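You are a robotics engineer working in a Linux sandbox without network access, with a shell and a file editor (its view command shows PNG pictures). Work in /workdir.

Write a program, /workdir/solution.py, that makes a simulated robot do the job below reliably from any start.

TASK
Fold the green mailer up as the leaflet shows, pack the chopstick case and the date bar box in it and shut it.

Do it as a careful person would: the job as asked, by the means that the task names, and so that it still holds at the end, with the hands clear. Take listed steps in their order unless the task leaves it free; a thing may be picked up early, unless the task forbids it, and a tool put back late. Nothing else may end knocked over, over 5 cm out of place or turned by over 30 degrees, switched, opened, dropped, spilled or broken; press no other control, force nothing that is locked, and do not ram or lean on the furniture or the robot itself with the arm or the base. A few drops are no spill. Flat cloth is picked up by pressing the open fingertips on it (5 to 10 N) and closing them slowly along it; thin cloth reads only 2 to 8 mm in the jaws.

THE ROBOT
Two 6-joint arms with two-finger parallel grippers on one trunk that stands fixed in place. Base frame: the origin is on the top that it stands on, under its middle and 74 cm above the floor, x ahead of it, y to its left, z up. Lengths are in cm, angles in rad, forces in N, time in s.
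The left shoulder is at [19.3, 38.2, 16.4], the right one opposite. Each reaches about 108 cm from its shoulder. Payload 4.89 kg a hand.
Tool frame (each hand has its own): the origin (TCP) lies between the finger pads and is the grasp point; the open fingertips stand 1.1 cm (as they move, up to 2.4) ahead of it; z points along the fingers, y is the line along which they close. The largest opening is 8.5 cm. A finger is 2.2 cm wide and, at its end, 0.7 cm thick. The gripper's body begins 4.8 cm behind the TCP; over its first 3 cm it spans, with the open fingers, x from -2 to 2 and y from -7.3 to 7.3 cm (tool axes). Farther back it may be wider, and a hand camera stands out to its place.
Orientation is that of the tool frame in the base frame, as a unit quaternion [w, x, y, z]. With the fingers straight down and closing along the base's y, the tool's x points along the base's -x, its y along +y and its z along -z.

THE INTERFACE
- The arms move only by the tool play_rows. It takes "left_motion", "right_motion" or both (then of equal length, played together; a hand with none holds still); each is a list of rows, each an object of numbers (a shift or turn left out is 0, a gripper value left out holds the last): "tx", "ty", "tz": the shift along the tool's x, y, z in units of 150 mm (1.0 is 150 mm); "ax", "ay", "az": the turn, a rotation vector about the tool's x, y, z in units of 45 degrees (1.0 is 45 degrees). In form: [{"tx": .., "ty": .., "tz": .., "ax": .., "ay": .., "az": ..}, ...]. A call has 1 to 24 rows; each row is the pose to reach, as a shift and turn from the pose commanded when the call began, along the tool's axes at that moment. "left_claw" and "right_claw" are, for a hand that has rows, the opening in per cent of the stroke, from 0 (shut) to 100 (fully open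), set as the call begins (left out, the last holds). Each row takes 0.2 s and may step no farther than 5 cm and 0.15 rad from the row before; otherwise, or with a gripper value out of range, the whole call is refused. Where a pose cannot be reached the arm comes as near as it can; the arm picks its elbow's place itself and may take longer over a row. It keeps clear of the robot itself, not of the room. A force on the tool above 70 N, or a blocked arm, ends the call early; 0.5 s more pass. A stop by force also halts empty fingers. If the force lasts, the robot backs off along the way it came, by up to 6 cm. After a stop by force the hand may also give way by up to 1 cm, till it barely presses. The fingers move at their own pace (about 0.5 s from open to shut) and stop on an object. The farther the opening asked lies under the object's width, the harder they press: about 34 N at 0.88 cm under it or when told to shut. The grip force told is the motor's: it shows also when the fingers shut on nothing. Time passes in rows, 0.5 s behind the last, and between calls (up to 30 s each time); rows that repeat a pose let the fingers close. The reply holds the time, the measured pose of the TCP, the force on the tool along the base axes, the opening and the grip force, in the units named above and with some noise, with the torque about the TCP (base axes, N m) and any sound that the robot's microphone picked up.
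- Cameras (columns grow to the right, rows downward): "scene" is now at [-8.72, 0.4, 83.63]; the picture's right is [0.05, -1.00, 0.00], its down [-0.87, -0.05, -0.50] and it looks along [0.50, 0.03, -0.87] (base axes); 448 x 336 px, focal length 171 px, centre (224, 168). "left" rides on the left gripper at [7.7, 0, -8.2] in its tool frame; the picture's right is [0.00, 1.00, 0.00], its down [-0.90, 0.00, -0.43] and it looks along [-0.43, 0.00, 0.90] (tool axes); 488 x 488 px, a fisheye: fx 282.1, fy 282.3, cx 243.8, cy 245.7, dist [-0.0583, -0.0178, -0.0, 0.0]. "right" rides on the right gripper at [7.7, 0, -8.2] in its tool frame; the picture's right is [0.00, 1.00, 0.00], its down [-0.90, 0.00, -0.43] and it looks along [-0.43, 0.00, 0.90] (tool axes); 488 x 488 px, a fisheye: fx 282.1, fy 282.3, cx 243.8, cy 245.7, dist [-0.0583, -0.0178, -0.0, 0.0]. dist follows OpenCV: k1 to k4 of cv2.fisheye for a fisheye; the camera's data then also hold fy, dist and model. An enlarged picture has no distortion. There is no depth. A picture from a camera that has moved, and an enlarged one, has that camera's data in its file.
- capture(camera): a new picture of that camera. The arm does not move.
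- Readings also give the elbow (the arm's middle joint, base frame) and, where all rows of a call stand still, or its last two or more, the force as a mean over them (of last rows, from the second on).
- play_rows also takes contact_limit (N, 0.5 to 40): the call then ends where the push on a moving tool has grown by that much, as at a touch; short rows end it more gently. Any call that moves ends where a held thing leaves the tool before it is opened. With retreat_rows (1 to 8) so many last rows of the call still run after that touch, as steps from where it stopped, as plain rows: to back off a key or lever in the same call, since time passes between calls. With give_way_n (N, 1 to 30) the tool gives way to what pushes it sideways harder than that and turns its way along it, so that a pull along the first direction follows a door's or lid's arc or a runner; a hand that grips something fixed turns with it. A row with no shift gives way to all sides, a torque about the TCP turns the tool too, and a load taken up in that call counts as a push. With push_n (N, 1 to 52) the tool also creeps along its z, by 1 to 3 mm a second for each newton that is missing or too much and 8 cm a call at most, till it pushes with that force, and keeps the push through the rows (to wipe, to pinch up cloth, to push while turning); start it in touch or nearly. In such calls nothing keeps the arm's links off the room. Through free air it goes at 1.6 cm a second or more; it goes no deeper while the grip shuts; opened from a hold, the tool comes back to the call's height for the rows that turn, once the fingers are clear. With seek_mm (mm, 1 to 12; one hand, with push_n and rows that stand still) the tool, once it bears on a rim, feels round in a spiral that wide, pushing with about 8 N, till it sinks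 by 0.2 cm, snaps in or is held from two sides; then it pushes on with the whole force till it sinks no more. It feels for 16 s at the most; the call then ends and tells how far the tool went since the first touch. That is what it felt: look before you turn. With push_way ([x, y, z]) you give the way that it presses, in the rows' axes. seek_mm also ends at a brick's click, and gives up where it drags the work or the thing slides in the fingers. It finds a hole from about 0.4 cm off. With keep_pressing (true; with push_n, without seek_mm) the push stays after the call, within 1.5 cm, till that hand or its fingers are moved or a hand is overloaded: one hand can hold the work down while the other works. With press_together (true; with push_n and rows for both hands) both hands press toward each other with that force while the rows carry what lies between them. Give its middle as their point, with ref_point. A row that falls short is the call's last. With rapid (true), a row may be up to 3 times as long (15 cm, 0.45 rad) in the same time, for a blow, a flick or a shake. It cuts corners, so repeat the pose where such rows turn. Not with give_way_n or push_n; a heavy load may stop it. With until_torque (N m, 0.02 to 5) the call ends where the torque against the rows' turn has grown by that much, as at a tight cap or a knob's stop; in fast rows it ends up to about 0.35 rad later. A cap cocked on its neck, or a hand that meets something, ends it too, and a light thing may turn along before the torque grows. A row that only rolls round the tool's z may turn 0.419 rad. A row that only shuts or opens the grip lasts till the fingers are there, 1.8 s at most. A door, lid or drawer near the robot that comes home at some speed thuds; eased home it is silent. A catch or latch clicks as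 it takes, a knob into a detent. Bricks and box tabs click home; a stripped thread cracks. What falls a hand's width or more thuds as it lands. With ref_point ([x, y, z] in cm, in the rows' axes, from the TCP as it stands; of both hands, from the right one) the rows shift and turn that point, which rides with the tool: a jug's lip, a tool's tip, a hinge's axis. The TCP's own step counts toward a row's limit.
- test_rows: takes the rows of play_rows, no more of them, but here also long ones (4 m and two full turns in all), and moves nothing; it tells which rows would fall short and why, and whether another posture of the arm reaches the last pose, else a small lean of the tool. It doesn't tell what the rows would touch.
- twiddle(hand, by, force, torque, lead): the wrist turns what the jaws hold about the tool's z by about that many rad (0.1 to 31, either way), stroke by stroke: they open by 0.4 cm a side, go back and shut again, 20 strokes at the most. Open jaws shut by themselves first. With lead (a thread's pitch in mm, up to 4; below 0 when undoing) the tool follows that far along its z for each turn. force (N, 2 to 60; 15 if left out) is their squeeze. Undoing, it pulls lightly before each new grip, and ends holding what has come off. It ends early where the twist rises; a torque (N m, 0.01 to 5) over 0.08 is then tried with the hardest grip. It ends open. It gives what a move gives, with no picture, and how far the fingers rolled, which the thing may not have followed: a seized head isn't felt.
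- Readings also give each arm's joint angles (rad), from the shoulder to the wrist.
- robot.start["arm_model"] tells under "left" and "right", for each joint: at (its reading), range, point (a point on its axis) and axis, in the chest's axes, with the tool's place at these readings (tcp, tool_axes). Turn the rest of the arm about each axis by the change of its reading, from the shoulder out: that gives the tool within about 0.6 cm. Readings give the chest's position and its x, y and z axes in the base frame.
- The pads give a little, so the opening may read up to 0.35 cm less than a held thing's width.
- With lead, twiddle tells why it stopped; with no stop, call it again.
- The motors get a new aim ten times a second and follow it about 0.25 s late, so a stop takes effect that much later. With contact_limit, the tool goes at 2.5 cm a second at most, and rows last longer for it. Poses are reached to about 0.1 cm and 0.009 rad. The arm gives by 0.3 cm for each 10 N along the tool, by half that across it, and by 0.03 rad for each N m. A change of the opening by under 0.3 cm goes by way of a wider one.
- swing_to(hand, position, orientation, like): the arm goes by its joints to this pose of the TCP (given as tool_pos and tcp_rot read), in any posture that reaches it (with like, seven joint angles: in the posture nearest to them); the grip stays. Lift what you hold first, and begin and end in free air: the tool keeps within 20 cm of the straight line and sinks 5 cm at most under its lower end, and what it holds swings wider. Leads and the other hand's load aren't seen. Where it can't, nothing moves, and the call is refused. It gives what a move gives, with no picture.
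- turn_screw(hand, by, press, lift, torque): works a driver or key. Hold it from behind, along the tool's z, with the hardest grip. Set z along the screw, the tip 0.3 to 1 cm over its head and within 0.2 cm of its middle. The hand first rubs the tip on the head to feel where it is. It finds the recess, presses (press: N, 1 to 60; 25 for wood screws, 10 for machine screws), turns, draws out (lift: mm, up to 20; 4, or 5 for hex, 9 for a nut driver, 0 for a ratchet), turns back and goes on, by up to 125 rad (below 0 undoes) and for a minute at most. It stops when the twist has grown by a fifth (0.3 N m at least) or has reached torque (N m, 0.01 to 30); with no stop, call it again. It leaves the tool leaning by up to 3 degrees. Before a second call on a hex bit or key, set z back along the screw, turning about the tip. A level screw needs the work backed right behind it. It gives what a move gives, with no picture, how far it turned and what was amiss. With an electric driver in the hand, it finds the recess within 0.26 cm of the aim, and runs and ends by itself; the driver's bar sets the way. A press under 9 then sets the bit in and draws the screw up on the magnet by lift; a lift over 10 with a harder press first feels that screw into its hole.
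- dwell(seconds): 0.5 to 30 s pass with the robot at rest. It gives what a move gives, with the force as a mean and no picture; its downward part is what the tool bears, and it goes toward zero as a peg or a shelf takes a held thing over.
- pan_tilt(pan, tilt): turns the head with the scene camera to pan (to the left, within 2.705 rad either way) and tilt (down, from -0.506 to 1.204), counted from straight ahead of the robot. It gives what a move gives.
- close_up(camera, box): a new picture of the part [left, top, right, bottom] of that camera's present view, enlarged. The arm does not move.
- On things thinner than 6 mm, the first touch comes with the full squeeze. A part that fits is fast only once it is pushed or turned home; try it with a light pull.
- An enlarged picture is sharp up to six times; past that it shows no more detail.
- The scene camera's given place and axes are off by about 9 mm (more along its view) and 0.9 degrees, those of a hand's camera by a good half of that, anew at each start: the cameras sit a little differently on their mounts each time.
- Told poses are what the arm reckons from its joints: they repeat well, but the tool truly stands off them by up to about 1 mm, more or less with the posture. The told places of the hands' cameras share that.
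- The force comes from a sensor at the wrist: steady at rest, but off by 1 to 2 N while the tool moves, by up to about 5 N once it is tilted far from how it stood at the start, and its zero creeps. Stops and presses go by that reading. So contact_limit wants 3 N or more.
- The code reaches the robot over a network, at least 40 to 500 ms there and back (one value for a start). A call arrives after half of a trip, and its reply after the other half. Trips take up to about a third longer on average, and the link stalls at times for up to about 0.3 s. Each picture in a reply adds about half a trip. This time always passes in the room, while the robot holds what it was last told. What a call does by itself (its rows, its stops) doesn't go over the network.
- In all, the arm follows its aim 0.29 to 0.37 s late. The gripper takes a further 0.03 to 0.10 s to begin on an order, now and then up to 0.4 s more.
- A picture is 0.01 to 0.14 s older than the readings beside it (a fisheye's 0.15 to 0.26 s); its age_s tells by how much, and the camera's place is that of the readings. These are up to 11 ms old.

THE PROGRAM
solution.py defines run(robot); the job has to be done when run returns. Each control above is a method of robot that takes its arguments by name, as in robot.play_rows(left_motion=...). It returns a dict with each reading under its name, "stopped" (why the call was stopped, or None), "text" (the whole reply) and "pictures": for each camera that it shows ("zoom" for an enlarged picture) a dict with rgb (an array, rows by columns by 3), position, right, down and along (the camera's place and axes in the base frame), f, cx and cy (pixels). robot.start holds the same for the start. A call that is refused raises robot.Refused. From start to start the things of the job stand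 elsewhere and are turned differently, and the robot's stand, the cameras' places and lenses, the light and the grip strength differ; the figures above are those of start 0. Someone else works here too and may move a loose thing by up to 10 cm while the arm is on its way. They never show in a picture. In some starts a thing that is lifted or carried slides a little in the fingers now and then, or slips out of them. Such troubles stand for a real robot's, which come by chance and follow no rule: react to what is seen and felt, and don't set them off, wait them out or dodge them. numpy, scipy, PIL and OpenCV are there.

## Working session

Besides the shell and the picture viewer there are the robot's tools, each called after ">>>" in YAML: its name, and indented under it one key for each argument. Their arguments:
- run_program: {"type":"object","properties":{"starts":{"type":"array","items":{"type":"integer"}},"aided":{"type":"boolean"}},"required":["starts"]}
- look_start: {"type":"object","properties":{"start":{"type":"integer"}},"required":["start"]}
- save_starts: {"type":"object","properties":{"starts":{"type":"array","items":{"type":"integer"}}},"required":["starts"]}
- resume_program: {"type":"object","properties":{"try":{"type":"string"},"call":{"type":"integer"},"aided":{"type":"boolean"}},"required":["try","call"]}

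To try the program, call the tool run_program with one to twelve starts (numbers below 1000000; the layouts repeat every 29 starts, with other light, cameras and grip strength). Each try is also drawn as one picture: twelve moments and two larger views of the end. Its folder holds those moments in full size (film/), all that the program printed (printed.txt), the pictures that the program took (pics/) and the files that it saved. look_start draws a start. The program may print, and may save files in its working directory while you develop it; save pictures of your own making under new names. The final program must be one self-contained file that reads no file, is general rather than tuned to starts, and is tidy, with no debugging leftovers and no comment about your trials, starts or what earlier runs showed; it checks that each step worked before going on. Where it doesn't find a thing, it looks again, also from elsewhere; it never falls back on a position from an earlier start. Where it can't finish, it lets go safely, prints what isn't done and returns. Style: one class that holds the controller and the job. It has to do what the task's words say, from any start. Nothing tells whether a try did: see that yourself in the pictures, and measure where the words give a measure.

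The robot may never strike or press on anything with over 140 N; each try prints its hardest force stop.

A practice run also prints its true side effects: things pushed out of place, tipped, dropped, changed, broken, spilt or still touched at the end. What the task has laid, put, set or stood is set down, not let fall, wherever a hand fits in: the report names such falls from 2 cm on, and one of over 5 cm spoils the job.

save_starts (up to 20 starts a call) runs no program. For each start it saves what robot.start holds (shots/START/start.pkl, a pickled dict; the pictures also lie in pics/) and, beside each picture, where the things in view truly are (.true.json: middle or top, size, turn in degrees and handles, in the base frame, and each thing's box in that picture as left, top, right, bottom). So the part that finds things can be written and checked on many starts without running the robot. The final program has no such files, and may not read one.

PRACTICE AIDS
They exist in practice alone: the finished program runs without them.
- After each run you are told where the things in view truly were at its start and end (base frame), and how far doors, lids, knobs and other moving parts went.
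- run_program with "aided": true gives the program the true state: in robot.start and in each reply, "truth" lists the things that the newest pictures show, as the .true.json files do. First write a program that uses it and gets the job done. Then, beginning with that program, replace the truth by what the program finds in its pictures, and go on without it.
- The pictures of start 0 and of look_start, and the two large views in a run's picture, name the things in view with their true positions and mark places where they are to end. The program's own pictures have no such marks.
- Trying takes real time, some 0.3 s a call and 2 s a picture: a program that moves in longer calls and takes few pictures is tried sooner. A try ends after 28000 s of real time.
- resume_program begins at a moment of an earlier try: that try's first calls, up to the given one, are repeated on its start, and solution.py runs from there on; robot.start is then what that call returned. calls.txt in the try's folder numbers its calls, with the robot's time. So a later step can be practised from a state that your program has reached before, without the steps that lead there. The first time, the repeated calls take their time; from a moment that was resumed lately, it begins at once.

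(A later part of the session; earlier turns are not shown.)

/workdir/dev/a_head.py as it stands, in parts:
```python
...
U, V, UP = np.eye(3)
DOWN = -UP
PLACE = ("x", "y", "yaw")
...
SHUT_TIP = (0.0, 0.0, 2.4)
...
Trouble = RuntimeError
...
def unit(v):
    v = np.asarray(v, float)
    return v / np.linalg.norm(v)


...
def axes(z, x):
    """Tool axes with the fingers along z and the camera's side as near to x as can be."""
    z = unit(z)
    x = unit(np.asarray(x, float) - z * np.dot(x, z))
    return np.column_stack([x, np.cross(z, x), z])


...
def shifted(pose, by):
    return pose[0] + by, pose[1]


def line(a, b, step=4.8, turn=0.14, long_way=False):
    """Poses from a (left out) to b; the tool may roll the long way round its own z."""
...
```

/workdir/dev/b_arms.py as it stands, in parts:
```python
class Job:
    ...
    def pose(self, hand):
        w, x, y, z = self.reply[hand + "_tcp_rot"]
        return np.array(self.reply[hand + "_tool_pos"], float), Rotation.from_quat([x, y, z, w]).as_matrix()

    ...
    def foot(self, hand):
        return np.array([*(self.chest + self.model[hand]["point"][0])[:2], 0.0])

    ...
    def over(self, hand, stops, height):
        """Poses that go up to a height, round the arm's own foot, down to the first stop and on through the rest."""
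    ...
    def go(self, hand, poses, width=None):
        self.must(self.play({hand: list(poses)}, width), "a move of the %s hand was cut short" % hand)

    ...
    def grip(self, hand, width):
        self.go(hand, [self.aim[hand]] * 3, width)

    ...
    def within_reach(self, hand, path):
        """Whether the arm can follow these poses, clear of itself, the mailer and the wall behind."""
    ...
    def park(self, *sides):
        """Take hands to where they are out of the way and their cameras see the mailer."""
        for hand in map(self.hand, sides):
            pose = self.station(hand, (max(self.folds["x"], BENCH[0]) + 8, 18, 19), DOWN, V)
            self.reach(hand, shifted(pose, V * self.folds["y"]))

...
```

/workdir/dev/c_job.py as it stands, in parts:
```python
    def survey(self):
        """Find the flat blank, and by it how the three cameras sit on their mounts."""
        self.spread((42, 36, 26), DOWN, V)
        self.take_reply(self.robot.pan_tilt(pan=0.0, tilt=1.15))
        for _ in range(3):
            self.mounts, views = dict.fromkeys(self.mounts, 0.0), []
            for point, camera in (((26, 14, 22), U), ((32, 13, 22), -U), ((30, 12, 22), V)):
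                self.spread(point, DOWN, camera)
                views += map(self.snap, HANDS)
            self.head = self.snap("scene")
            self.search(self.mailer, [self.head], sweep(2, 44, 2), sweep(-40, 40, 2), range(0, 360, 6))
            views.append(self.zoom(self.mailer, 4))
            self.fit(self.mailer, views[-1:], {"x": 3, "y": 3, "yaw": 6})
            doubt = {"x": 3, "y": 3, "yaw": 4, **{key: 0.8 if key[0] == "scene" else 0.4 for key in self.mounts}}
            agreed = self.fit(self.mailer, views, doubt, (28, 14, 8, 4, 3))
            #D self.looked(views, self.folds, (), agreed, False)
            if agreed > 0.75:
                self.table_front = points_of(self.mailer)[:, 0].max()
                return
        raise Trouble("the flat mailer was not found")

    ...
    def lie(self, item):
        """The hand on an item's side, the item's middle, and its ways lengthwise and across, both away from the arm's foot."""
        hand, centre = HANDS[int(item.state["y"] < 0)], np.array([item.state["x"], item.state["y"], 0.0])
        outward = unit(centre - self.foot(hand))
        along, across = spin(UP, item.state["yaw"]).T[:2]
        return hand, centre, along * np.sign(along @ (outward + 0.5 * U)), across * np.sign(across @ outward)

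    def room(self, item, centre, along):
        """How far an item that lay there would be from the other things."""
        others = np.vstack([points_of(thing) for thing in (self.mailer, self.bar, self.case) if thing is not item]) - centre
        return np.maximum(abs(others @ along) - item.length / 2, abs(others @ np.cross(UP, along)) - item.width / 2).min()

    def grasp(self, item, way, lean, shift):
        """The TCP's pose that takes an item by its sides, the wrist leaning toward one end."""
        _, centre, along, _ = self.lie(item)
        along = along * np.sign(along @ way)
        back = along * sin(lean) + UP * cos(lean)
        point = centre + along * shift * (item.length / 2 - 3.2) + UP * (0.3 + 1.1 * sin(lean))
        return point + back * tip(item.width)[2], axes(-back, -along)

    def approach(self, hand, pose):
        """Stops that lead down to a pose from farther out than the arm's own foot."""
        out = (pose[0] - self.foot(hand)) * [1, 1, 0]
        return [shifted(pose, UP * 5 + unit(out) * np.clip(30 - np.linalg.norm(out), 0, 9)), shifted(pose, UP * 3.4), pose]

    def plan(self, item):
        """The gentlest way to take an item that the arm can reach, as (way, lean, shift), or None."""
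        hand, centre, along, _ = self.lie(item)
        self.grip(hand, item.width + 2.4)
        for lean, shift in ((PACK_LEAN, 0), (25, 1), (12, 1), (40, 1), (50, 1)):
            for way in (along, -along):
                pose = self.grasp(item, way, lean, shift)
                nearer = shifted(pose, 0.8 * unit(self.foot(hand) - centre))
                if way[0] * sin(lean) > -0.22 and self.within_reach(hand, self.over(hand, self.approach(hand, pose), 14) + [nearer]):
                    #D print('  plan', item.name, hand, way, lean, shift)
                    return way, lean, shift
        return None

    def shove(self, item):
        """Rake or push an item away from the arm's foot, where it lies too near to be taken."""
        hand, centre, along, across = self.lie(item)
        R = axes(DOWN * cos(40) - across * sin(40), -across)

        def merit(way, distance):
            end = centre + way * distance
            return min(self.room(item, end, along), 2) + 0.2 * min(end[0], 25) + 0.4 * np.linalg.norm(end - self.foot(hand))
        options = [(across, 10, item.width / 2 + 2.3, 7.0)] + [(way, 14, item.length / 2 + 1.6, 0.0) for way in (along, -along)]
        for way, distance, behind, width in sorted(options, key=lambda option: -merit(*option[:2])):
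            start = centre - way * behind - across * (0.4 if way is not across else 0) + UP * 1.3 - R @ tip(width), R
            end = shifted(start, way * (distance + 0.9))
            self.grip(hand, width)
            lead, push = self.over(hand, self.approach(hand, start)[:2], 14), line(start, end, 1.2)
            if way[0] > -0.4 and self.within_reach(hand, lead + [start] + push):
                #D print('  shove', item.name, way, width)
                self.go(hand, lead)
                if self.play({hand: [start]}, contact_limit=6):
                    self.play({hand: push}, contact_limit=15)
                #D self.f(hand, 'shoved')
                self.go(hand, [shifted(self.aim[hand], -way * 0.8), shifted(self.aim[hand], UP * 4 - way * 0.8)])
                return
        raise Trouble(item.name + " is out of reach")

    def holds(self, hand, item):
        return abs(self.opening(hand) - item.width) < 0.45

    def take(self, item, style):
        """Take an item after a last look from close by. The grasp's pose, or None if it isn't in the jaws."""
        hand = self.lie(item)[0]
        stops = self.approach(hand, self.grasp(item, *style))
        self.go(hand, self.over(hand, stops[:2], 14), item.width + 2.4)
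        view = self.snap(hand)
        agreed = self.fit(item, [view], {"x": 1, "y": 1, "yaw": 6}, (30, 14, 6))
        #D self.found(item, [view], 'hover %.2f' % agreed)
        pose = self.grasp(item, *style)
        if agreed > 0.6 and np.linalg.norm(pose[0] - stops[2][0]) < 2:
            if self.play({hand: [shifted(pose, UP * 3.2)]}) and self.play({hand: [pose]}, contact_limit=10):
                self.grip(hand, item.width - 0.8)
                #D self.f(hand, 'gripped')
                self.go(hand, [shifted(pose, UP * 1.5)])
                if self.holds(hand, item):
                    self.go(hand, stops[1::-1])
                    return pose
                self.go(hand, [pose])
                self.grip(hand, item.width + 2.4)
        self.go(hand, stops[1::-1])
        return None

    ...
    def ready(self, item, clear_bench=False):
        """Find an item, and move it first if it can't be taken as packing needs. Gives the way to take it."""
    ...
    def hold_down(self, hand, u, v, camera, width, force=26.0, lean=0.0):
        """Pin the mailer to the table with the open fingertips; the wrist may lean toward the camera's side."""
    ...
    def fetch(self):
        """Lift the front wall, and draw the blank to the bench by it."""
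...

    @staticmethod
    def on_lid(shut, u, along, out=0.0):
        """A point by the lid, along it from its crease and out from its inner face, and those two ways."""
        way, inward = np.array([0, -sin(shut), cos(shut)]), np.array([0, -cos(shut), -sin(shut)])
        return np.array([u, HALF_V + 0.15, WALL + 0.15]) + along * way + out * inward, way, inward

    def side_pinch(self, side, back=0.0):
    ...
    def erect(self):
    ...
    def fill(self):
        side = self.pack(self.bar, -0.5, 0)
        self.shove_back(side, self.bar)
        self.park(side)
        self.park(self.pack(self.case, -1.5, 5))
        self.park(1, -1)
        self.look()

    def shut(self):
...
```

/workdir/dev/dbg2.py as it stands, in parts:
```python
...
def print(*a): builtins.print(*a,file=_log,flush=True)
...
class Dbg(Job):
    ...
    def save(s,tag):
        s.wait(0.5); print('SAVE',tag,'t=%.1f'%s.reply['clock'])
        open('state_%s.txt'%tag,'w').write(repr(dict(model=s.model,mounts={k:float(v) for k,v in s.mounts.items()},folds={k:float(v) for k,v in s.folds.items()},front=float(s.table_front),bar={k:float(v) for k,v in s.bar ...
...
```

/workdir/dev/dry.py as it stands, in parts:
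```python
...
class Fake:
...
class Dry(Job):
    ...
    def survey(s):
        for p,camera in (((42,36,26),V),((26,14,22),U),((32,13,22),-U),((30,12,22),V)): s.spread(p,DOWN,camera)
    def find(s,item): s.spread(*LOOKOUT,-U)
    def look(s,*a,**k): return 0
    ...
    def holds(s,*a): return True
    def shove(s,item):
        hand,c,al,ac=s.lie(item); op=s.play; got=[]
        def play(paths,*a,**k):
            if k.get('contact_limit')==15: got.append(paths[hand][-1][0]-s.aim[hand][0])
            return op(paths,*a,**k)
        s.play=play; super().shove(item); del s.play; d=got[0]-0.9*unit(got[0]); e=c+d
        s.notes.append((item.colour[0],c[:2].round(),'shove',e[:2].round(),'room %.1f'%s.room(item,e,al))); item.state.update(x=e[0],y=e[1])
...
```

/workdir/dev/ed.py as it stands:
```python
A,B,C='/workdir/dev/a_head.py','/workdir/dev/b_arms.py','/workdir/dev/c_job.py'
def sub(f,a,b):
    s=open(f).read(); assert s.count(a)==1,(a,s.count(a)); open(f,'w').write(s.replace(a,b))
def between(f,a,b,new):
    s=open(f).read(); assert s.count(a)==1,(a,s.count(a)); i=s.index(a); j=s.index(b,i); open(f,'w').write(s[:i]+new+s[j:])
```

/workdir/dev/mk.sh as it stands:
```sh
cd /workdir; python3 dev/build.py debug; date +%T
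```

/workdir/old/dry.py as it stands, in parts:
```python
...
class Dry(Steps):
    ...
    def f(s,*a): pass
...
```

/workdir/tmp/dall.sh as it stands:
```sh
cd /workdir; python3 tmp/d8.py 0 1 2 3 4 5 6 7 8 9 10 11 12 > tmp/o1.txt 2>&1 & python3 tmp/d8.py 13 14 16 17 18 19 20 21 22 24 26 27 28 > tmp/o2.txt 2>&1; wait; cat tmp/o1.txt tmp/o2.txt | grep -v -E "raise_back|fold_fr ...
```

```bash
cd /workdir; cat > tmp/e1.py <<'E'
exec(open('dev/ed.py').read())
between(C,'    def approach(self, hand, pose):','    def plan(self, item):','''    @staticmethod
    def approach(pose):
        """Stops that lead down to a pose from the open room ahead of the mast and the arms' feet."""
        return [shifted(pose, UP * 5 + U * max(28 - pose[0][0], 0)), shifted(pose, UP * 3.4), pose]

''')
between(C,'    def shove(self, item):','    def holds(self, hand, item):','''    def shove(self, item):
        """Push an item along by its end, where it lies too near the arm's foot to be taken."""
        hand, centre, along, across = self.lie(item)

        def merit(shift):
            end = centre + shift
            return min(self.room(item, end, along), 1) + 0.2 * (end[0] + np.linalg.norm(end - self.foot(hand))) - max(abs(end[1]) - 48, 0)
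        self.grip(hand, 0)
        for shift in sorted([along * distance for distance in (14, 11, 8, -8, -11, -14)], key=merit, reverse=True):
            R = axes(DOWN - 0.84 * across - 0.36 * along * np.sign(along[0]), -across)
            start = centre - unit(shift) * (item.length / 2 + 1.9) - 0.4 * across + UP * 1.3 - R @ SHUT_TIP, R
            lead, push = self.over(hand, self.approach(start)[:2], 14), line(start, shifted(start, shift + unit(shift)), 1.2)
            if shift[0] > -4 and self.within_reach(hand, lead + [start] + push):
                #D print('  shove', item.name, shift)
                self.go(hand, lead)
                if self.play({hand: [start]}, contact_limit=6):
                    self.play({hand: push}, contact_limit=15)
                #D self.f(hand, 'shoved')
                self.go(hand, self.approach(shifted(self.aim[hand], -0.8 * unit(shift)))[::-1])
                return
        raise Trouble(item.name + " is out of reach")

''')
sub(C,'self.over(hand, self.approach(hand, pose), 14)','self.over(hand, self.approach(pose), 14)')
sub(C,'stops = self.approach(hand, self.grasp(item, *style))','stops = self.approach(self.grasp(item, *style))')
E
python3 tmp/e1.py; sed -i 's/d=got\[0\]-0.9\*unit(got\[0\])/d=got[0]-1.0*unit(got[0])/' dev/dry.py; bash tmp/dall.sh
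```

```text
0 [('y', ([19., 34.]), 'shove', ([29., 43.]), 'room 8.4'), ('r', ([ 20., -37., 145.]), (40, 1)), -35]
 14:roll_side l.z 3.0
 18:roll_side r.z 3.0
 19:let_go r.z 3.0
 21:let_go l.z 3.0
1 [('y', ([ 6., 19., 151.]), (25, 0)), 35]
 14:roll_side l.z 3.0
 18:roll_side r.z 3.0
 19:let_go r.z 3.0
 21:let_go l.z 3.0
2 [('y', ([ 9., 27.]), 'shove', ([22., 32.]), 'room 8.3'), ('y', ([22., 32., 23.]), (25, 1)), 35]
 14:roll_side l.z 3.0
 18:roll_side r.z 3.0
 19:let_go r.z 3.0
 21:let_go l.z 3.0
 26:pack r.m 0.9
3 [('y', ([16., 28., -5.]), (40, 1)), 35, ('r', ([ 22., -38., 79.]), (25, 1)), -35]
 3:fetch l.elx -18.8
 14:roll_side l.z 3.0
 18:roll_side r.z 3.0
 19:let_go r.z 3.0
 21:let_go l.z 3.0
4 [('r', ([ 24., -32., 32.]), (25, 0)), -35]
 3:fetch l.elx -24.0
 14:roll_side l.z 3.0
 18:roll_side r.z 3.0
 19:let_go r.z 3.0
 21:let_go l.z 3.0
5 [('y', ([ 16., 26., 117.]), (25, 0)), 35, ('r', ([ 20., -44., -30.]), (25, 1)), -46]
 14:roll_side l.z 3.0
 18:roll_side r.z 3.0
 19:let_go r.z 3.0
 21:let_go l.z 3.0
6 [('y', ([ 17., 28., -34.]), (25, 0)), 35]
 14:roll_side l.z 3.0
 18:roll_side r.z 3.0
 19:let_go r.z 3.0
 21:let_go l.z 3.0
7 [('y', ([ 2., 28.]), 'shove', ([16., 29.]), 'room 8.7'), ('y', ([16., 29., 3.]), (40, 1)), 35, ('r', ([ 27., -37., 98.]), (25, 1)), -35]
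 1:ready l.m 0.8 r.m 1.5
 14:roll_side l.z 3.0
 18:roll_side r.z 3.0
 19:let_go r.z 3.0
 21:let_go l.z 3.0
8 [('y', ([ 19., 30., -35.]), (25, 0)), 35, ('r', ([ 23., -41., 131.]), (25, 1)), -40]
 14:roll_side l.z 3.0
 18:roll_side r.z 3.0
 19:let_go r.z 3.0
 21:let_go l.z 3.0
9 [('r', ([ 8., -23., -163.]), (25, 1)), -35]
 3:fetch l.m -1.4 l.elx -27.1
 14:roll_side l.z 3.0
 18:roll_side r.z 3.0
 19:let_go r.z 3.0
 21:let_go l.z 3.0
10 [('y', ([24., 44., 54.]), (25, 1)), 40, ('r', ([ 6., -21., -78.]), (25, 0)), -35]
 1:ready r.mast 9.6
 3:fetch l.elx -21.7
 14:roll_side l.z 3.0
 18:roll_side r.z 3.0
 19:let_go r.z 3.0
 21:let_go l.z 3.0
11 [('y', ([20., 36.]), 'shove', ([29., 47.]), 'room 21.1')]
 1:ready l.m 1.2
 14:roll_side l.z 3.0
 18:roll_side r.z 3.0
 19:let_go r.z 3.0
 21:let_go l.z 3.0
 23:pack l.y -58.2
12 [('r', ([ 4., -28.]), 'shove', ([ 17., -31.]), 'room 5.9'), ('r', ([ 17., -31., 166.]), (40, 1)), -35]
 1:ready r.m 0.7
 14:roll_side l.z 3.0
 18:roll_side r.z 3.0
 19:let_go r.z 3.0
 21:let_go l.z 3.0
13 [('y', ([ 5., 26.]), 'shove', ([17., 33.]), 'room 2.1'), ('y', ([17., 33., 28.]), (50, 1)), 35]
 1:ready l.m 0.6
 3:fetch l.elx -23.3
 14:roll_side l.z 3.0
 18:roll_side r.z 3.0
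 19:let_go r.z 3.0
 21:let_go l.z 3.0
14 [('y', ([ 19., 31., -180.]), (25, 1)), 35]
 14:roll_side l.z 3.0
 18:roll_side r.z 3.0
 19:let_go r.z 3.0
 21:let_go l.z 3.0
 26:pack r.y -63.3
16 [('r', ([ 14., -29.]), 'shove', ([ 25., -37.]), 'room 6.5')]
 14:roll_side l.z 3.0
 18:roll_side r.z 3.0
 19:let_go r.z 3.0
 21:let_go l.z 3.0
 26:pack r.m 1.3
FAIL the chopstick case is out of reach
17 [('y', ([ 3., 21., -24.]), (25, 0)), 35]
 1:ready l.m 1.0
18 [('y', ([ 14., 24., 177.]), (25, 1)), 35]
 14:roll_side l.z 3.0
 18:roll_side r.z 3.0
 19:let_go r.z 3.0
 21:let_go l.z 3.0
 26:pack r.y -61.4
19 [('y', ([ 6., 26.]), 'shove', ([20., 31.]), 'room -1.6'), ('y', ([ 20., 31., -160.]), (40, 1)), 40, ('r', ([ 22., -34., 121.]), (50, 1)), -35]
 1:ready r.y -60.7
 3:fetch l.elx -22.9
 14:roll_side l.z 3.0
 18:roll_side r.z 3.0
 19:let_go r.z 3.0
 21:let_go l.z 3.0
20 [('y', ([20., 39., 98.]), (40, 1)), 40, ('r', ([ 1., -23., -142.]), (25, 1)), -35]
 1:ready l.m 1.0
 3:fetch l.m -2.0 l.elx -29.8
 14:roll_side l.z 3.0
 18:roll_side r.z 3.0
 19:let_go r.z 3.0
 21:let_go l.z 3.0
21 [('r', ([ 4., -21., -32.]), (12, 1)), -35]
 1:ready r.y -58.4
 14:roll_side l.z 3.0
 18:roll_side r.z 3.0
 19:let_go r.z 3.0
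 21:let_go l.z 3.0
22 [('y', ([14., 26., 20.]), (50, 1)), 35]
 1:ready l.m 0.8
 14:roll_side l.z 3.0
 18:roll_side r.z 3.0
 19:let_go r.z 3.0
 21:let_go l.z 3.0
24 [('r', ([ 18., -32., -108.]), (25, 0)), -35]
 1:ready r.m 1.1 r.elx -17.1
 3:fetch l.elx -23.2
 14:roll_side l.z 3.0
 18:roll_side r.z 3.0
 19:let_go r.z 3.0
 21:let_go l.z 3.0
26 [('y', ([32., 34., 55.]), (25, 0)), 35, ('r', ([ 20., -33.]), 'shove', ([ 26., -45.]), 'room 13.9')]
 3:fetch l.elx -22.0
 14:roll_side l.z 3.0
 18:roll_side r.z 3.0
 19:let_go r.z 3.0
 21:let_go l.z 3.0
27 [('y', ([ 1., 20., 26.]), (12, 1)), 35]
 1:ready l.y -59.1
 14:roll_side l.z 3.0
 18:roll_side r.z 3.0
 19:let_go r.z 3.0
 21:let_go l.z 3.0
28 [('y', ([22., 37., 86.]), (40, 1)), 35]
 1:ready l.m 1.4
 14:roll_side l.z 3.0
 18:roll_side r.z 3.0
 19:let_go r.z 3.0
 21:let_go l.z 3.0
```

```bash
cd /workdir; cat > tmp/f1.py <<'E'
exec(open('dev/dry.py').read())
for k in map(int,sys.argv[1:]):
    out=[]
    for lean in (0,10,20,28):
        r=Fake(k); b=Dry(r,k); b.survey(); b.find(b.bar); b.park(1,-1); p=[b.folds[x] for x in PLACE]
        hd=b.hold_down; b.hold_down=lambda *a,**kw: hd(*a,lean=lean)
        def main(): b.fetch()
        main(); D=r.log[list(r.log)[-1]]
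        out.append('%2d: w %.1f o %.1f elx %.0f m %.1f'%(lean,min(D['l.wrist'],D['r.wrist']),min(D['l.other'],D['r.other']),D['l.elx'],D['l.m']))
    print('%2d'%k,'%4.0f %4.0f %4.0f'%tuple(p),' | '.join(out))
E
python3 tmp/f1.py 0 1 2 3 4 5 6 7 8 9 10 11 12 > tmp/o1.txt & python3 tmp/f1.py 13 14 16 17 18 19 20 21 22 24 26 27 28 > tmp/o2.txt; wait; cat tmp/o1.txt tmp/o2.txt | sort -k4 -n
```

```text
 7   21   -8   55  0: w 9.6 o 9.6 elx -6 m 17.6 | 10: w 11.1 o 9.9 elx -6 m 15.8 | 20: w 12.3 o 10.2 elx -6 m 14.1 | 28: w 13.5 o 10.3 elx -6 m 12.8
28   24   -3   62  0: w 9.6 o 9.6 elx -7 m 14.8 | 10: w 11.2 o 9.9 elx -8 m 12.6 | 20: w 12.3 o 10.2 elx -8 m 10.6 | 28: w 13.5 o 10.3 elx -8 m 9.1
17   28   -9   64  0: w 9.6 o 9.6 elx -4 m 18.6 | 10: w 11.1 o 9.9 elx -4 m 17.9 | 20: w 12.3 o 10.2 elx -4 m 16.2 | 28: w 13.5 o 10.3 elx -4 m 14.9
22   26   -4   67  0: w 9.6 o 9.6 elx -7 m 15.9 | 10: w 11.2 o 9.9 elx -7 m 13.6 | 20: w 12.3 o 10.2 elx -7 m 11.4 | 28: w 13.5 o 10.3 elx -7 m 9.8
27   29   -5   67  0: w 9.6 o 9.6 elx -5 m 17.7 | 10: w 11.1 o 9.9 elx -5 m 15.7 | 20: w 12.3 o 10.2 elx -5 m 13.8 | 28: w 13.5 o 10.3 elx -5 m 12.4
 6   24   -9   70  0: w 9.6 o 9.6 elx -6 m 17.9 | 10: w 11.2 o 9.9 elx -6 m 16.6 | 20: w 12.3 o 10.2 elx -7 m 14.2 | 28: w 13.5 o 10.3 elx -7 m 12.4
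16   22    2   72  0: w 9.6 o 9.6 elx -13 m 10.6 | 10: w 11.1 o 9.9 elx -15 m 7.6 | 20: w 12.3 o 10.2 elx -17 m 4.6 | 28: w 13.5 o 10.3 elx -18 m 2.4
21   26    7   76  0: w 9.6 o 9.6 elx -14 m 9.1 | 10: w 11.2 o 9.9 elx -16 m 6.4 | 20: w 12.3 o 10.2 elx -17 m 3.7 | 28: w 13.5 o 10.3 elx -16 m 1.8
 0   25    2   79  0: w 9.6 o 9.6 elx -11 m 11.9 | 10: w 11.1 o 9.9 elx -13 m 8.9 | 20: w 12.3 o 10.2 elx -15 m 5.8 | 28: w 13.5 o 10.3 elx -16 m 3.4
10   23    8   82  0: w 9.6 o 9.6 elx -18 m 6.9 | 10: w 11.1 o 9.9 elx -21 m 3.4 | 20: w 12.3 o 10.2 elx -24 m -0.1 | 28: w 13.5 o 10.3 elx -25 m -2.7
 8   26   -7   83  0: w 8.9 o 8.9 elx -6 m 17.6 | 10: w 11.1 o 9.9 elx -7 m 15.5 | 20: w 12.3 o 10.2 elx -8 m 12.6 | 28: w 13.5 o 10.3 elx -9 m 10.2
12   25    1   83  0: w 9.6 o 9.6 elx -11 m 12.8 | 10: w 11.2 o 9.9 elx -13 m 9.6 | 20: w 12.3 o 10.2 elx -16 m 6.2 | 28: w 13.5 o 10.3 elx -17 m 3.6
26   22    4   92  0: w 9.6 o 9.6 elx -16 m 9.6 | 10: w 11.1 o 9.9 elx -20 m 5.6 | 20: w 12.3 o 10.2 elx -24 m 1.3 | 28: w 13.5 o 10.3 elx -28 m -2.1
 9   25   11   94  0: w 9.6 o 9.6 elx -21 m 5.1 | 10: w 11.2 o 9.9 elx -25 m 1.1 | 20: w 12.3 o 10.2 elx -28 m -3.0 | 28: w 13.5 o 10.4 elx -30 m -6.2
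19   25    6   96  0: w 9.0 o 9.0 elx -16 m 9.2 | 10: w 11.1 o 9.9 elx -20 m 5.2 | 20: w 12.3 o 10.2 elx -24 m 1.1 | 28: w 13.5 o 10.3 elx -27 m -2.4
14   25  -12   98  0: w 6.3 o 6.3 elx -6 m 18.0 | 10: w 10.6 o 9.9 elx -7 m 16.6 | 20: w 12.3 o 10.2 elx -9 m 13.8 | 28: w 13.5 o 10.3 elx -10 m 10.8
 5   26  -10   99  0: w 6.4 o 6.4 elx -6 m 17.9 | 10: w 10.7 o 9.9 elx -8 m 16.3 | 20: w 12.3 o 10.2 elx -9 m 13.1 | 28: w 13.5 o 10.3 elx -10 m 10.1
 4   26    6  100  0: w 8.6 o 8.6 elx -16 m 9.4 | 10: w 11.1 o 9.9 elx -20 m 5.3 | 20: w 12.3 o 10.2 elx -25 m 1.0 | 28: w 13.5 o 10.3 elx -28 m -2.5
24   24    3  106  0: w 7.9 o 7.9 elx -14 m 11.0 | 10: w 11.1 o 9.9 elx -18 m 6.9 | 20: w 12.3 o 10.2 elx -22 m 2.6 | 28: w 13.5 o 10.3 elx -27 m -1.0
13   26    4  107  0: w 7.6 o 7.6 elx -14 m 11.0 | 10: w 11.1 o 9.9 elx -18 m 6.9 | 20: w 12.3 o 10.2 elx -22 m 2.6 | 28: w 13.5 o 10.3 elx -26 m -0.9
20   24    7  107  0: w 8.2 o 8.2 elx -18 m 8.1 | 10: w 11.1 o 9.9 elx -23 m 3.7 | 20: w 12.3 o 10.2 elx -29 m -1.0 | 28: w 13.5 o 10.3 elx -33 m -5.0
 1   23  -15  110  0: w 4.1 o 4.1 elx -7 m 17.9 | 10: w 8.6 o 8.6 elx -8 m 16.7 | 20: w 12.3 o 10.2 elx -9 m 14.6 | 28: w 13.5 o 10.3 elx -10 m 12.2
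 2   25   -4  110  0: w 6.1 o 6.1 elx -9 m 16.0 | 10: w 10.4 o 9.9 elx -11 m 12.7 | 20: w 12.3 o 10.2 elx -14 m 8.8 | 28: w 13.5 o 10.3 elx -15 m 5.3
11   26   -7  113  0: w 4.8 o 4.8 elx -8 m 17.1 | 10: w 9.3 o 9.3 elx -9 m 14.7 | 20: w 12.3 o 10.2 elx -11 m 10.9 | 28: w 13.5 o 10.3 elx -13 m 7.6
 3   19   -3  117  0: w 6.2 o 6.2 elx -12 m 14.4 | 10: w 10.5 o 9.9 elx -15 m 10.8 | 20: w 12.3 o 10.2 elx -17 m 7.0 | 28: w 13.5 o 10.3 elx -19 m 3.6
18   29   -6  125  0: w 2.6 o 2.6 elx -7 m 17.4 | 10: w 7.1 o 7.1 elx -9 m 15.3 | 20: w 11.5 o 10.2 elx -11 m 11.7 | 28: w 13.6 o 10.3 elx -12 m 8.6
```

```bash
cd /workdir; cat > tmp/e2.py <<'E'
exec(open('dev/ed.py').read())
sub(C,'''        for _ in range(3):
            self.hold_down("left", 3.5, 2.2, U, 6, lean=np.interp(self.folds["yaw"], [70, 120], [5, 28]))''','''        for _ in range(3):
            lean = np.clip(0.4 * (self.folds["yaw"] - 82) - 0.6 * self.folds["y"], 0, 22)  # keeps the two wrists apart
            self.hold_down("left", 3.5, 2.2, U, 6, lean=lean)''')
sub(C,'return min(self.room(item, end, along), 1) + 0.2','return 2 * min(self.room(item, end, along), 0.5) + 0.2')
E
python3 tmp/e2.py; cat > tmp/full.txt <<'E'
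def main(b,robot):
    b.survey()
    for item in (b.bar,b.case): b.ready(item,True)
    b.park(1,-1); b.look(); b.save('a'); b.erect(); b.save('b'); b.fill(); b.save('c'); b.shut()
E
bash dev/mk.sh < tmp/full.txt; cat dev/last.sh
```

```text
1211 lines
18:38:13
cd /workdir; date +%T; for D in $(ls -d runs/*/ | tail -${1:-1}); do echo $D; f=$(find $D -name log.txt); grep -v "^STOP stopped in row.*left the tool" $f | sed -e 's/: /:/g' -e "s/'//g" -e 's/, /,/g' -e 's/  */ /g' -e 's/\[ /[/g' -e 's/ \]/]/g' | cut -c1-${2:-200}; tail -1 $D/calls.txt; done
```

>>> run_program:
  starts: [7,17,18,19]
  aided: true

```text
start 7: the program ran to its end; ended at 696 s after 426 calls; force stops 0; side effects: none; picture: runs/041_start7/film.png
truly, at the start (base frame, cm): green mailer middle [21.1, -7.8, 0.2], turned 55.0 degrees; chopstick case middle [27.0, -36.6, 1.0], turned 98.0 degrees; green mailer inside top [20.8, -7.6, 0.3], turned 55.0 degrees; date bar box middle [1.8, 28.1, 1.0], turned 3.0 degrees; green mailer left front ear middle [21.6, -23.9, 0.2], turned to -0.0 degrees (shut 90.0, open 0.0); green mailer front wall middle [29.1, -13.4, 0.2], turned to 0.0 degrees (shut 90.0, open 0.0); green mailer right front ear middle [36.3, -2.8, 0.2], turned to -0.0 degrees (shut 90.0, open 0.0); green mailer left outer wall middle [13.2, -19.1, 0.2], turned to 0.0 degrees (shut 90.0, open 0.0)
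truly, at the end (base frame, cm): green mailer right wall top middle [32.0, 10.3, 6.9], turned to 81.6 degrees (shut 90.0, open 0.0); green mailer left wall top middle [31.7, -9.7, 6.9], turned to 78.7 degrees (shut 90.0, open 0.0); green mailer left front ear middle [35.6, -9.8, 3.7], turned to 89.6 degrees (shut 90.0, open 0.0); green mailer right front ear middle [35.9, 10.2, 3.7], turned to 89.9 degrees (shut 90.0, open 0.0); green mailer right outer wall middle [32.0, 10.6, 3.5], turned to 89.7 degrees (shut 90.0, open 0.0); green mailer right lid wing middle [32.0, 9.5, 4.1], turned to 88.1 degrees (shut 90.0, open 0.0); green mailer left lid wing middle [31.7, -9.0, 4.1], turned to 88.1 degrees (shut 90.0, open 0.0); green mailer left outer wall middle [31.7, -10.1, 3.5], turned to 89.7 degrees (shut 90.0, open 0.0); green mailer right inner wall middle [32.0, 10.0, 3.7], turned to 98.7 degrees (shut 90.0, open 0.0); green mailer left inner wall middle [31.7, -9.4, 3.7], turned to 101.6 degrees (shut 90.0, open 0.0); green mailer lid middle [31.8, 0.3, 6.6], turned to 91.0 degrees (shut 90.0, open 0.0); green mailer front wall middle [38.6, 0.2, 3.5], turned to 83.9 degrees (shut 90.0, open 0.0); green mailer tuck flap middle [38.0, 0.2, 3.4], turned to 88.5 degrees (shut 90.0, open 0.0); green mailer back wall middle [25.5, 0.4, 3.5], turned to 91.1 degrees (shut 90.0, open 0.0)
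truly, parts that move: green mailer left front ear turns from 90 (shut) to 0 (open) degrees: -0 at the start, -9.7 to 160.3 on the way, 89.6 at the end; green mailer front wall turns from 90 (shut) to 0 (open) degrees: 0 at the start, 0 to 139.7 on the way, 83.9 at the end; green mailer right front ear turns from 90 (shut) to 0 (open) degrees: -0 at the start, -9.7 to 161.2 on the way, 89.9 at the end; green mailer left outer wall turns from 90 (shut) to 0 (open) degrees: 0 at the start, -0.1 to 90.5 on the way, 89.7 at the end; green mailer right inner wall turns from 90 (shut) to 0 (open) degrees: 0 at the start, 0 to 154.2 on the way, 98.7 at the end; green mailer right wall top turns from 90 (shut) to 0 (open) degrees: 0 at the start, 0 to 86.4 on the way, 81.6 at the end; green mailer left wall top turns from 90 (shut) to 0 (open) degrees: 0 at the start, 0 to 81.8 on the way, 78.7 at the end; green mailer left inner wall turns from 90 (shut) to 0 (open) degrees: 0 at the start, 0 to 154.2 on the way, 101.6 at the end

start 17: the program ran to its end; ended at 176 s after 134 calls; force stops 0; side effects: none; picture: runs/041_start17/film.png
truly, at the start (base frame, cm): green mailer middle [28.4, -8.7, 0.2], turned 64.0 degrees; chopstick case middle [18.8, -42.3, 1.0], turned 93.0 degrees; green mailer inside top [28.0, -8.5, 0.3], turned 64.0 degrees; date bar box middle [3.2, 21.0, 1.0], turned -24.0 degrees; green mailer right front ear middle [42.6, -1.3, 0.2], turned to -0.0 degrees (shut 90.0, open 0.0); green mailer right inner wall middle [37.5, 10.2, 0.2], turned to 0.0 degrees (shut 90.0, open 0.0); green mailer right wall top middle [36.0, 7.0, 0.2], turned to 0.0 degrees (shut 90.0, open 0.0); green mailer right outer wall middle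 [34.3, 3.7, 0.2], turned to 0.0 degrees (shut 90.0, open 0.0); green mailer front wall middle [37.1, -12.9, 0.2], turned to 0.0 degrees (shut 90.0, open 0.0); green mailer right back ear middle [25.3, 7.1, 0.2], turned to 0.0 degrees (shut 90.0, open 0.0)
truly, at the end (base frame, cm): green mailer middle [28.4, -8.7, 0.2], turned 64.0 degrees; chopstick case middle [17.7, -41.1, 1.0], turned 96.0 degrees; green mailer inside top [28.0, -8.5, 0.3], turned 64.0 degrees; date bar box middle [28.9, 35.0, 1.0], turned 0.0 degrees; green mailer left inner wall middle [19.2, -27.6, 0.2], turned to 0.0 degrees (shut 90.0, open 0.0); green mailer left front ear middle [31.4, -24.5, 0.2], turned to -0.0 degrees (shut 90.0, open 0.0); green mailer left wall top middle [20.8, -24.3, 0.2], turned to 0.0 degrees (shut 90.0, open 0.0); green mailer left outer wall middle [22.4, -21.0, 0.2], turned to 0.0 degrees (shut 90.0, open 0.0); green mailer right inner wall middle [37.5, 10.2, 0.2], turned to 0.0 degrees (shut 90.0, open 0.0); green mailer left back ear middle [14.1, -16.0, 0.2], turned to 0.0 degrees (shut 90.0, open 0.0); green mailer right wall top middle [36.0, 7.0, 0.2], turned to 0.0 degrees (shut 90.0, open 0.0); green mailer front wall middle [37.1, -12.9, 0.2], turned to 0.0 degrees (shut 90.0, open 0.0); green mailer right back ear middle [25.3, 7.1, 0.2], turned to 0.0 degrees (shut 90.0, open 0.0); green mailer right outer wall middle [34.3, 3.7, 0.2], turned to 0.0 degrees (shut 90.0, open 0.0); green mailer right lid wing middle [16.0, 10.4, 0.2], turned to 0.0 degrees (shut 90.0, open 0.0)
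truly, parts that move: green mailer right front ear turns from 90 (shut) to 0 (open) degrees: -0 at the start, -0 to -0 on the way, -0 at the end; green mailer right inner wall turns from 90 (shut) to 0 (open) degrees: 0 at the start, 0 to 0 on the way, 0 at the end; green mailer right wall top turns from 90 (shut) to 0 (open) degrees: 0 at the start, 0 to 0 on the way, 0 at the end; green mailer right outer wall turns from 90 (shut) to 0 (open) degrees: 0 at the start, 0 to 0 on the way, 0 at the end; green mailer front wall turns from 90 (shut) to 0 (open) degrees: 0 at the start, 0 to 0 on the way, 0 at the end; green mailer right back ear turns from 90 (shut) to 0 (open) degrees: 0 at the start, 0 to 0 on the way, 0 at the end; green mailer left front ear turns from 90 (shut) to 0 (open) degrees: -0 at the start, -0 to -0 on the way, -0 at the end; green mailer left wall top turns from 90 (shut) to 0 (open) degrees: 0 at the start, 0 to 0 on the way, 0 at the end

start 18: the program ran to its end; ended at 169 s after 96 calls; force stops 0; side effects: none; picture: runs/041_start18/film.png
truly, at the start (base frame, cm): green mailer middle [28.6, -6.3, 0.2], turned 125.0 degrees; chopstick case middle [33.9, -60.1, 1.0], turned 35.0 degrees; green mailer inside top [28.2, -6.5, 0.3], turned 125.0 degrees; date bar box middle [14.2, 24.2, 1.0], turned 177.0 degrees; green mailer left front ear middle [43.8, -11.4, 0.2], turned to -0.0 degrees (shut 90.0, open 0.0); green mailer front wall middle [36.6, -0.7, 0.2], turned to 0.0 degrees (shut 90.0, open 0.0); green mailer right front ear middle [29.1, 9.8, 0.2], turned to -0.0 degrees (shut 90.0, open 0.0); green mailer left outer wall middle [36.4, -17.5, 0.2], turned to 0.0 degrees (shut 90.0, open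 0.0); green mailer left wall top middle [38.5, -20.6, 0.2], turned to 0.0 degrees (shut 90.0, open 0.0)
truly, at the end (base frame, cm): green mailer middle [42.5, -0.8, 0.2], turned 43.0 degrees; chopstick case middle [33.9, -60.1, 1.0], turned 35.0 degrees; green mailer inside top [42.2, -0.5, 0.3], turned 43.0 degrees; date bar box middle [29.1, 35.0, 1.0], turned -180.0 degrees; green mailer right lid wing middle [43.6, 15.3, 12.3], turned to 1.5 degrees (shut 90.0, open 0.0); green mailer left back ear middle [27.8, -4.0, 3.1], turned to 0.0 degrees (shut 90.0, open 0.0); green mailer back wall middle [37.3, 4.8, 3.3], turned to 68.3 degrees (shut 90.0, open 0.0); green mailer left outer wall middle [32.4, -10.1, 0.2], turned to 0.0 degrees (shut 90.0, open 0.0); green mailer left lid wing middle [26.3, -0.6, 12.3], turned to 0.1 degrees (shut 90.0, open 0.0); green mailer left wall top middle [29.7, -12.6, 0.2], turned to -0.0 degrees (shut 90.0, open 0.0); green mailer left front ear middle [38.9, -15.9, 2.4], turned to -0.1 degrees (shut 90.0, open 0.0); green mailer lid middle [34.9, 7.3, 12.2], turned to 0.9 degrees (shut 90.0, open 0.0); green mailer front wall middle [48.4, -7.3, 2.5], turned to 44.5 degrees (shut 90.0, open 0.0); green mailer left inner wall middle [27.0, -15.1, 0.2], turned to 0.0 degrees (shut 90.0, open 0.0); green mailer tuck flap middle [32.7, 9.8, 20.8], turned to -0.4 degrees (shut 90.0, open 0.0); green mailer right back ear middle [46.8, 13.5, 3.2], turned to 0.2 degrees (shut 90.0, open 0.0)
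truly, parts that move: green mailer left front ear turns from 90 (shut) to 0 (open) degrees: -0 at the start, -0.1 to -0 on the way, -0.1 at the end; green mailer front wall turns from 90 (shut) to 0 (open) degrees: 0 at the start, 0 to 89.8 on the way, 44.5 at the end; green mailer right front ear turns from 90 (shut) to 0 (open) degrees: -0 at the start, -0.1 to -0 on the way, -0.1 at the end; green mailer left outer wall turns from 90 (shut) to 0 (open) degrees: 0 at the start, 0 to 1.2 on the way, 0 at the end; green mailer left wall top turns from 90 (shut) to 0 (open) degrees: 0 at the start, -0.1 to 0 on the way, -0 at the end; green mailer left inner wall turns from 90 (shut) to 0 (open) degrees: 0 at the start, 0 to 0 on the way, 0 at the end; green mailer left back ear turns from 90 (shut) to 0 (open) degrees: 0 at the start, 0 to 0.1 on the way, 0 at the end; green mailer left lid wing turns from 90 (shut) to 0 (open) degrees: 0 at the start, 0 to 0.1 on the way, 0.1 at the end

start 19: the program ran to its end; ended at 688 s after 423 calls; force stops 0; side effects: none; picture: runs/041_start19/film.png
truly, at the start (base frame, cm): green mailer middle [25.3, 6.0, 0.2], turned 96.0 degrees; chopstick case middle [22.1, -34.4, 1.0], turned 121.0 degrees; green mailer inside top [24.9, 6.0, 0.3], turned 96.0 degrees; date bar box middle [6.5, 26.5, 1.0], turned -160.0 degrees; green mailer left front ear middle [36.3, -5.8, 0.2], turned to -0.0 degrees (shut 90.0, open 0.0); green mailer left inner wall middle [27.6, -14.9, 0.2], turned to 0.0 degrees (shut 90.0, open 0.0); green mailer left wall top middle [27.2, -11.3, 0.2], turned to 0.0 degrees (shut 90.0, open 0.0); green mailer left outer wall middle [26.8, -7.6, 0.2], turned to 0.0 degrees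 (shut 90.0, open 0.0); green mailer front wall middle [35.0, 7.0, 0.2], turned to 0.0 degrees (shut 90.0, open 0.0)
truly, at the end (base frame, cm): green mailer right wall top middle [31.6, 9.9, 6.9], turned to 84.1 degrees (shut 90.0, open 0.0); green mailer left wall top middle [31.8, -10.1, 6.9], turned to 78.1 degrees (shut 90.0, open 0.0); green mailer right front ear middle [35.5, 9.9, 3.7], turned to 90.0 degrees (shut 90.0, open 0.0); green mailer left front ear middle [35.7, -10.1, 3.7], turned to 89.6 degrees (shut 90.0, open 0.0); green mailer right lid wing middle [31.6, 9.2, 4.1], turned to 88.1 degrees (shut 90.0, open 0.0); green mailer right outer wall middle [31.6, 10.3, 3.5], turned to 89.7 degrees (shut 90.0, open 0.0); green mailer left outer wall middle [31.8, -10.4, 3.5], turned to 89.8 degrees (shut 90.0, open 0.0); green mailer left lid wing middle [31.8, -9.4, 4.1], turned to 88.1 degrees (shut 90.0, open 0.0); green mailer right inner wall middle [31.6, 9.6, 3.6], turned to 96.2 degrees (shut 90.0, open 0.0); green mailer left inner wall middle [31.8, -9.8, 3.7], turned to 102.1 degrees (shut 90.0, open 0.0); green mailer lid middle [31.7, -0.1, 6.6], turned to 91.0 degrees (shut 90.0, open 0.0); green mailer front wall middle [38.5, 0.0, 3.5], turned to 84.1 degrees (shut 90.0, open 0.0); green mailer tuck flap middle [37.9, 0.0, 3.4], turned to 88.5 degrees (shut 90.0, open 0.0); green mailer back wall middle [25.4, -0.1, 3.5], turned to 91.1 degrees (shut 90.0, open 0.0)
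truly, parts that move: green mailer left front ear turns from 90 (shut) to 0 (open) degrees: -0 at the start, -10.6 to 159.3 on the way, 89.6 at the end; green mailer left inner wall turns from 90 (shut) to 0 (open) degrees: 0 at the start, 0 to 154.2 on the way, 102.1 at the end; green mailer left wall top turns from 90 (shut) to 0 (open) degrees: 0 at the start, -0.1 to 81.1 on the way, 78.1 at the end; green mailer left outer wall turns from 90 (shut) to 0 (open) degrees: 0 at the start, -0.1 to 90.5 on the way, 89.8 at the end; green mailer front wall turns from 90 (shut) to 0 (open) degrees: 0 at the start, 0 to 140.1 on the way, 84.1 at the end; green mailer right front ear turns from 90 (shut) to 0 (open) degrees: -0 at the start, -10.6 to 162.3 on the way, 90 at the end; green mailer right inner wall turns from 90 (shut) to 0 (open) degrees: 0 at the start, 0 to 154.2 on the way, 96.2 at the end; green mailer right wall top turns from 90 (shut) to 0 (open) degrees: 0 at the start, 0 to 88.8 on the way, 84.1 at the end
```

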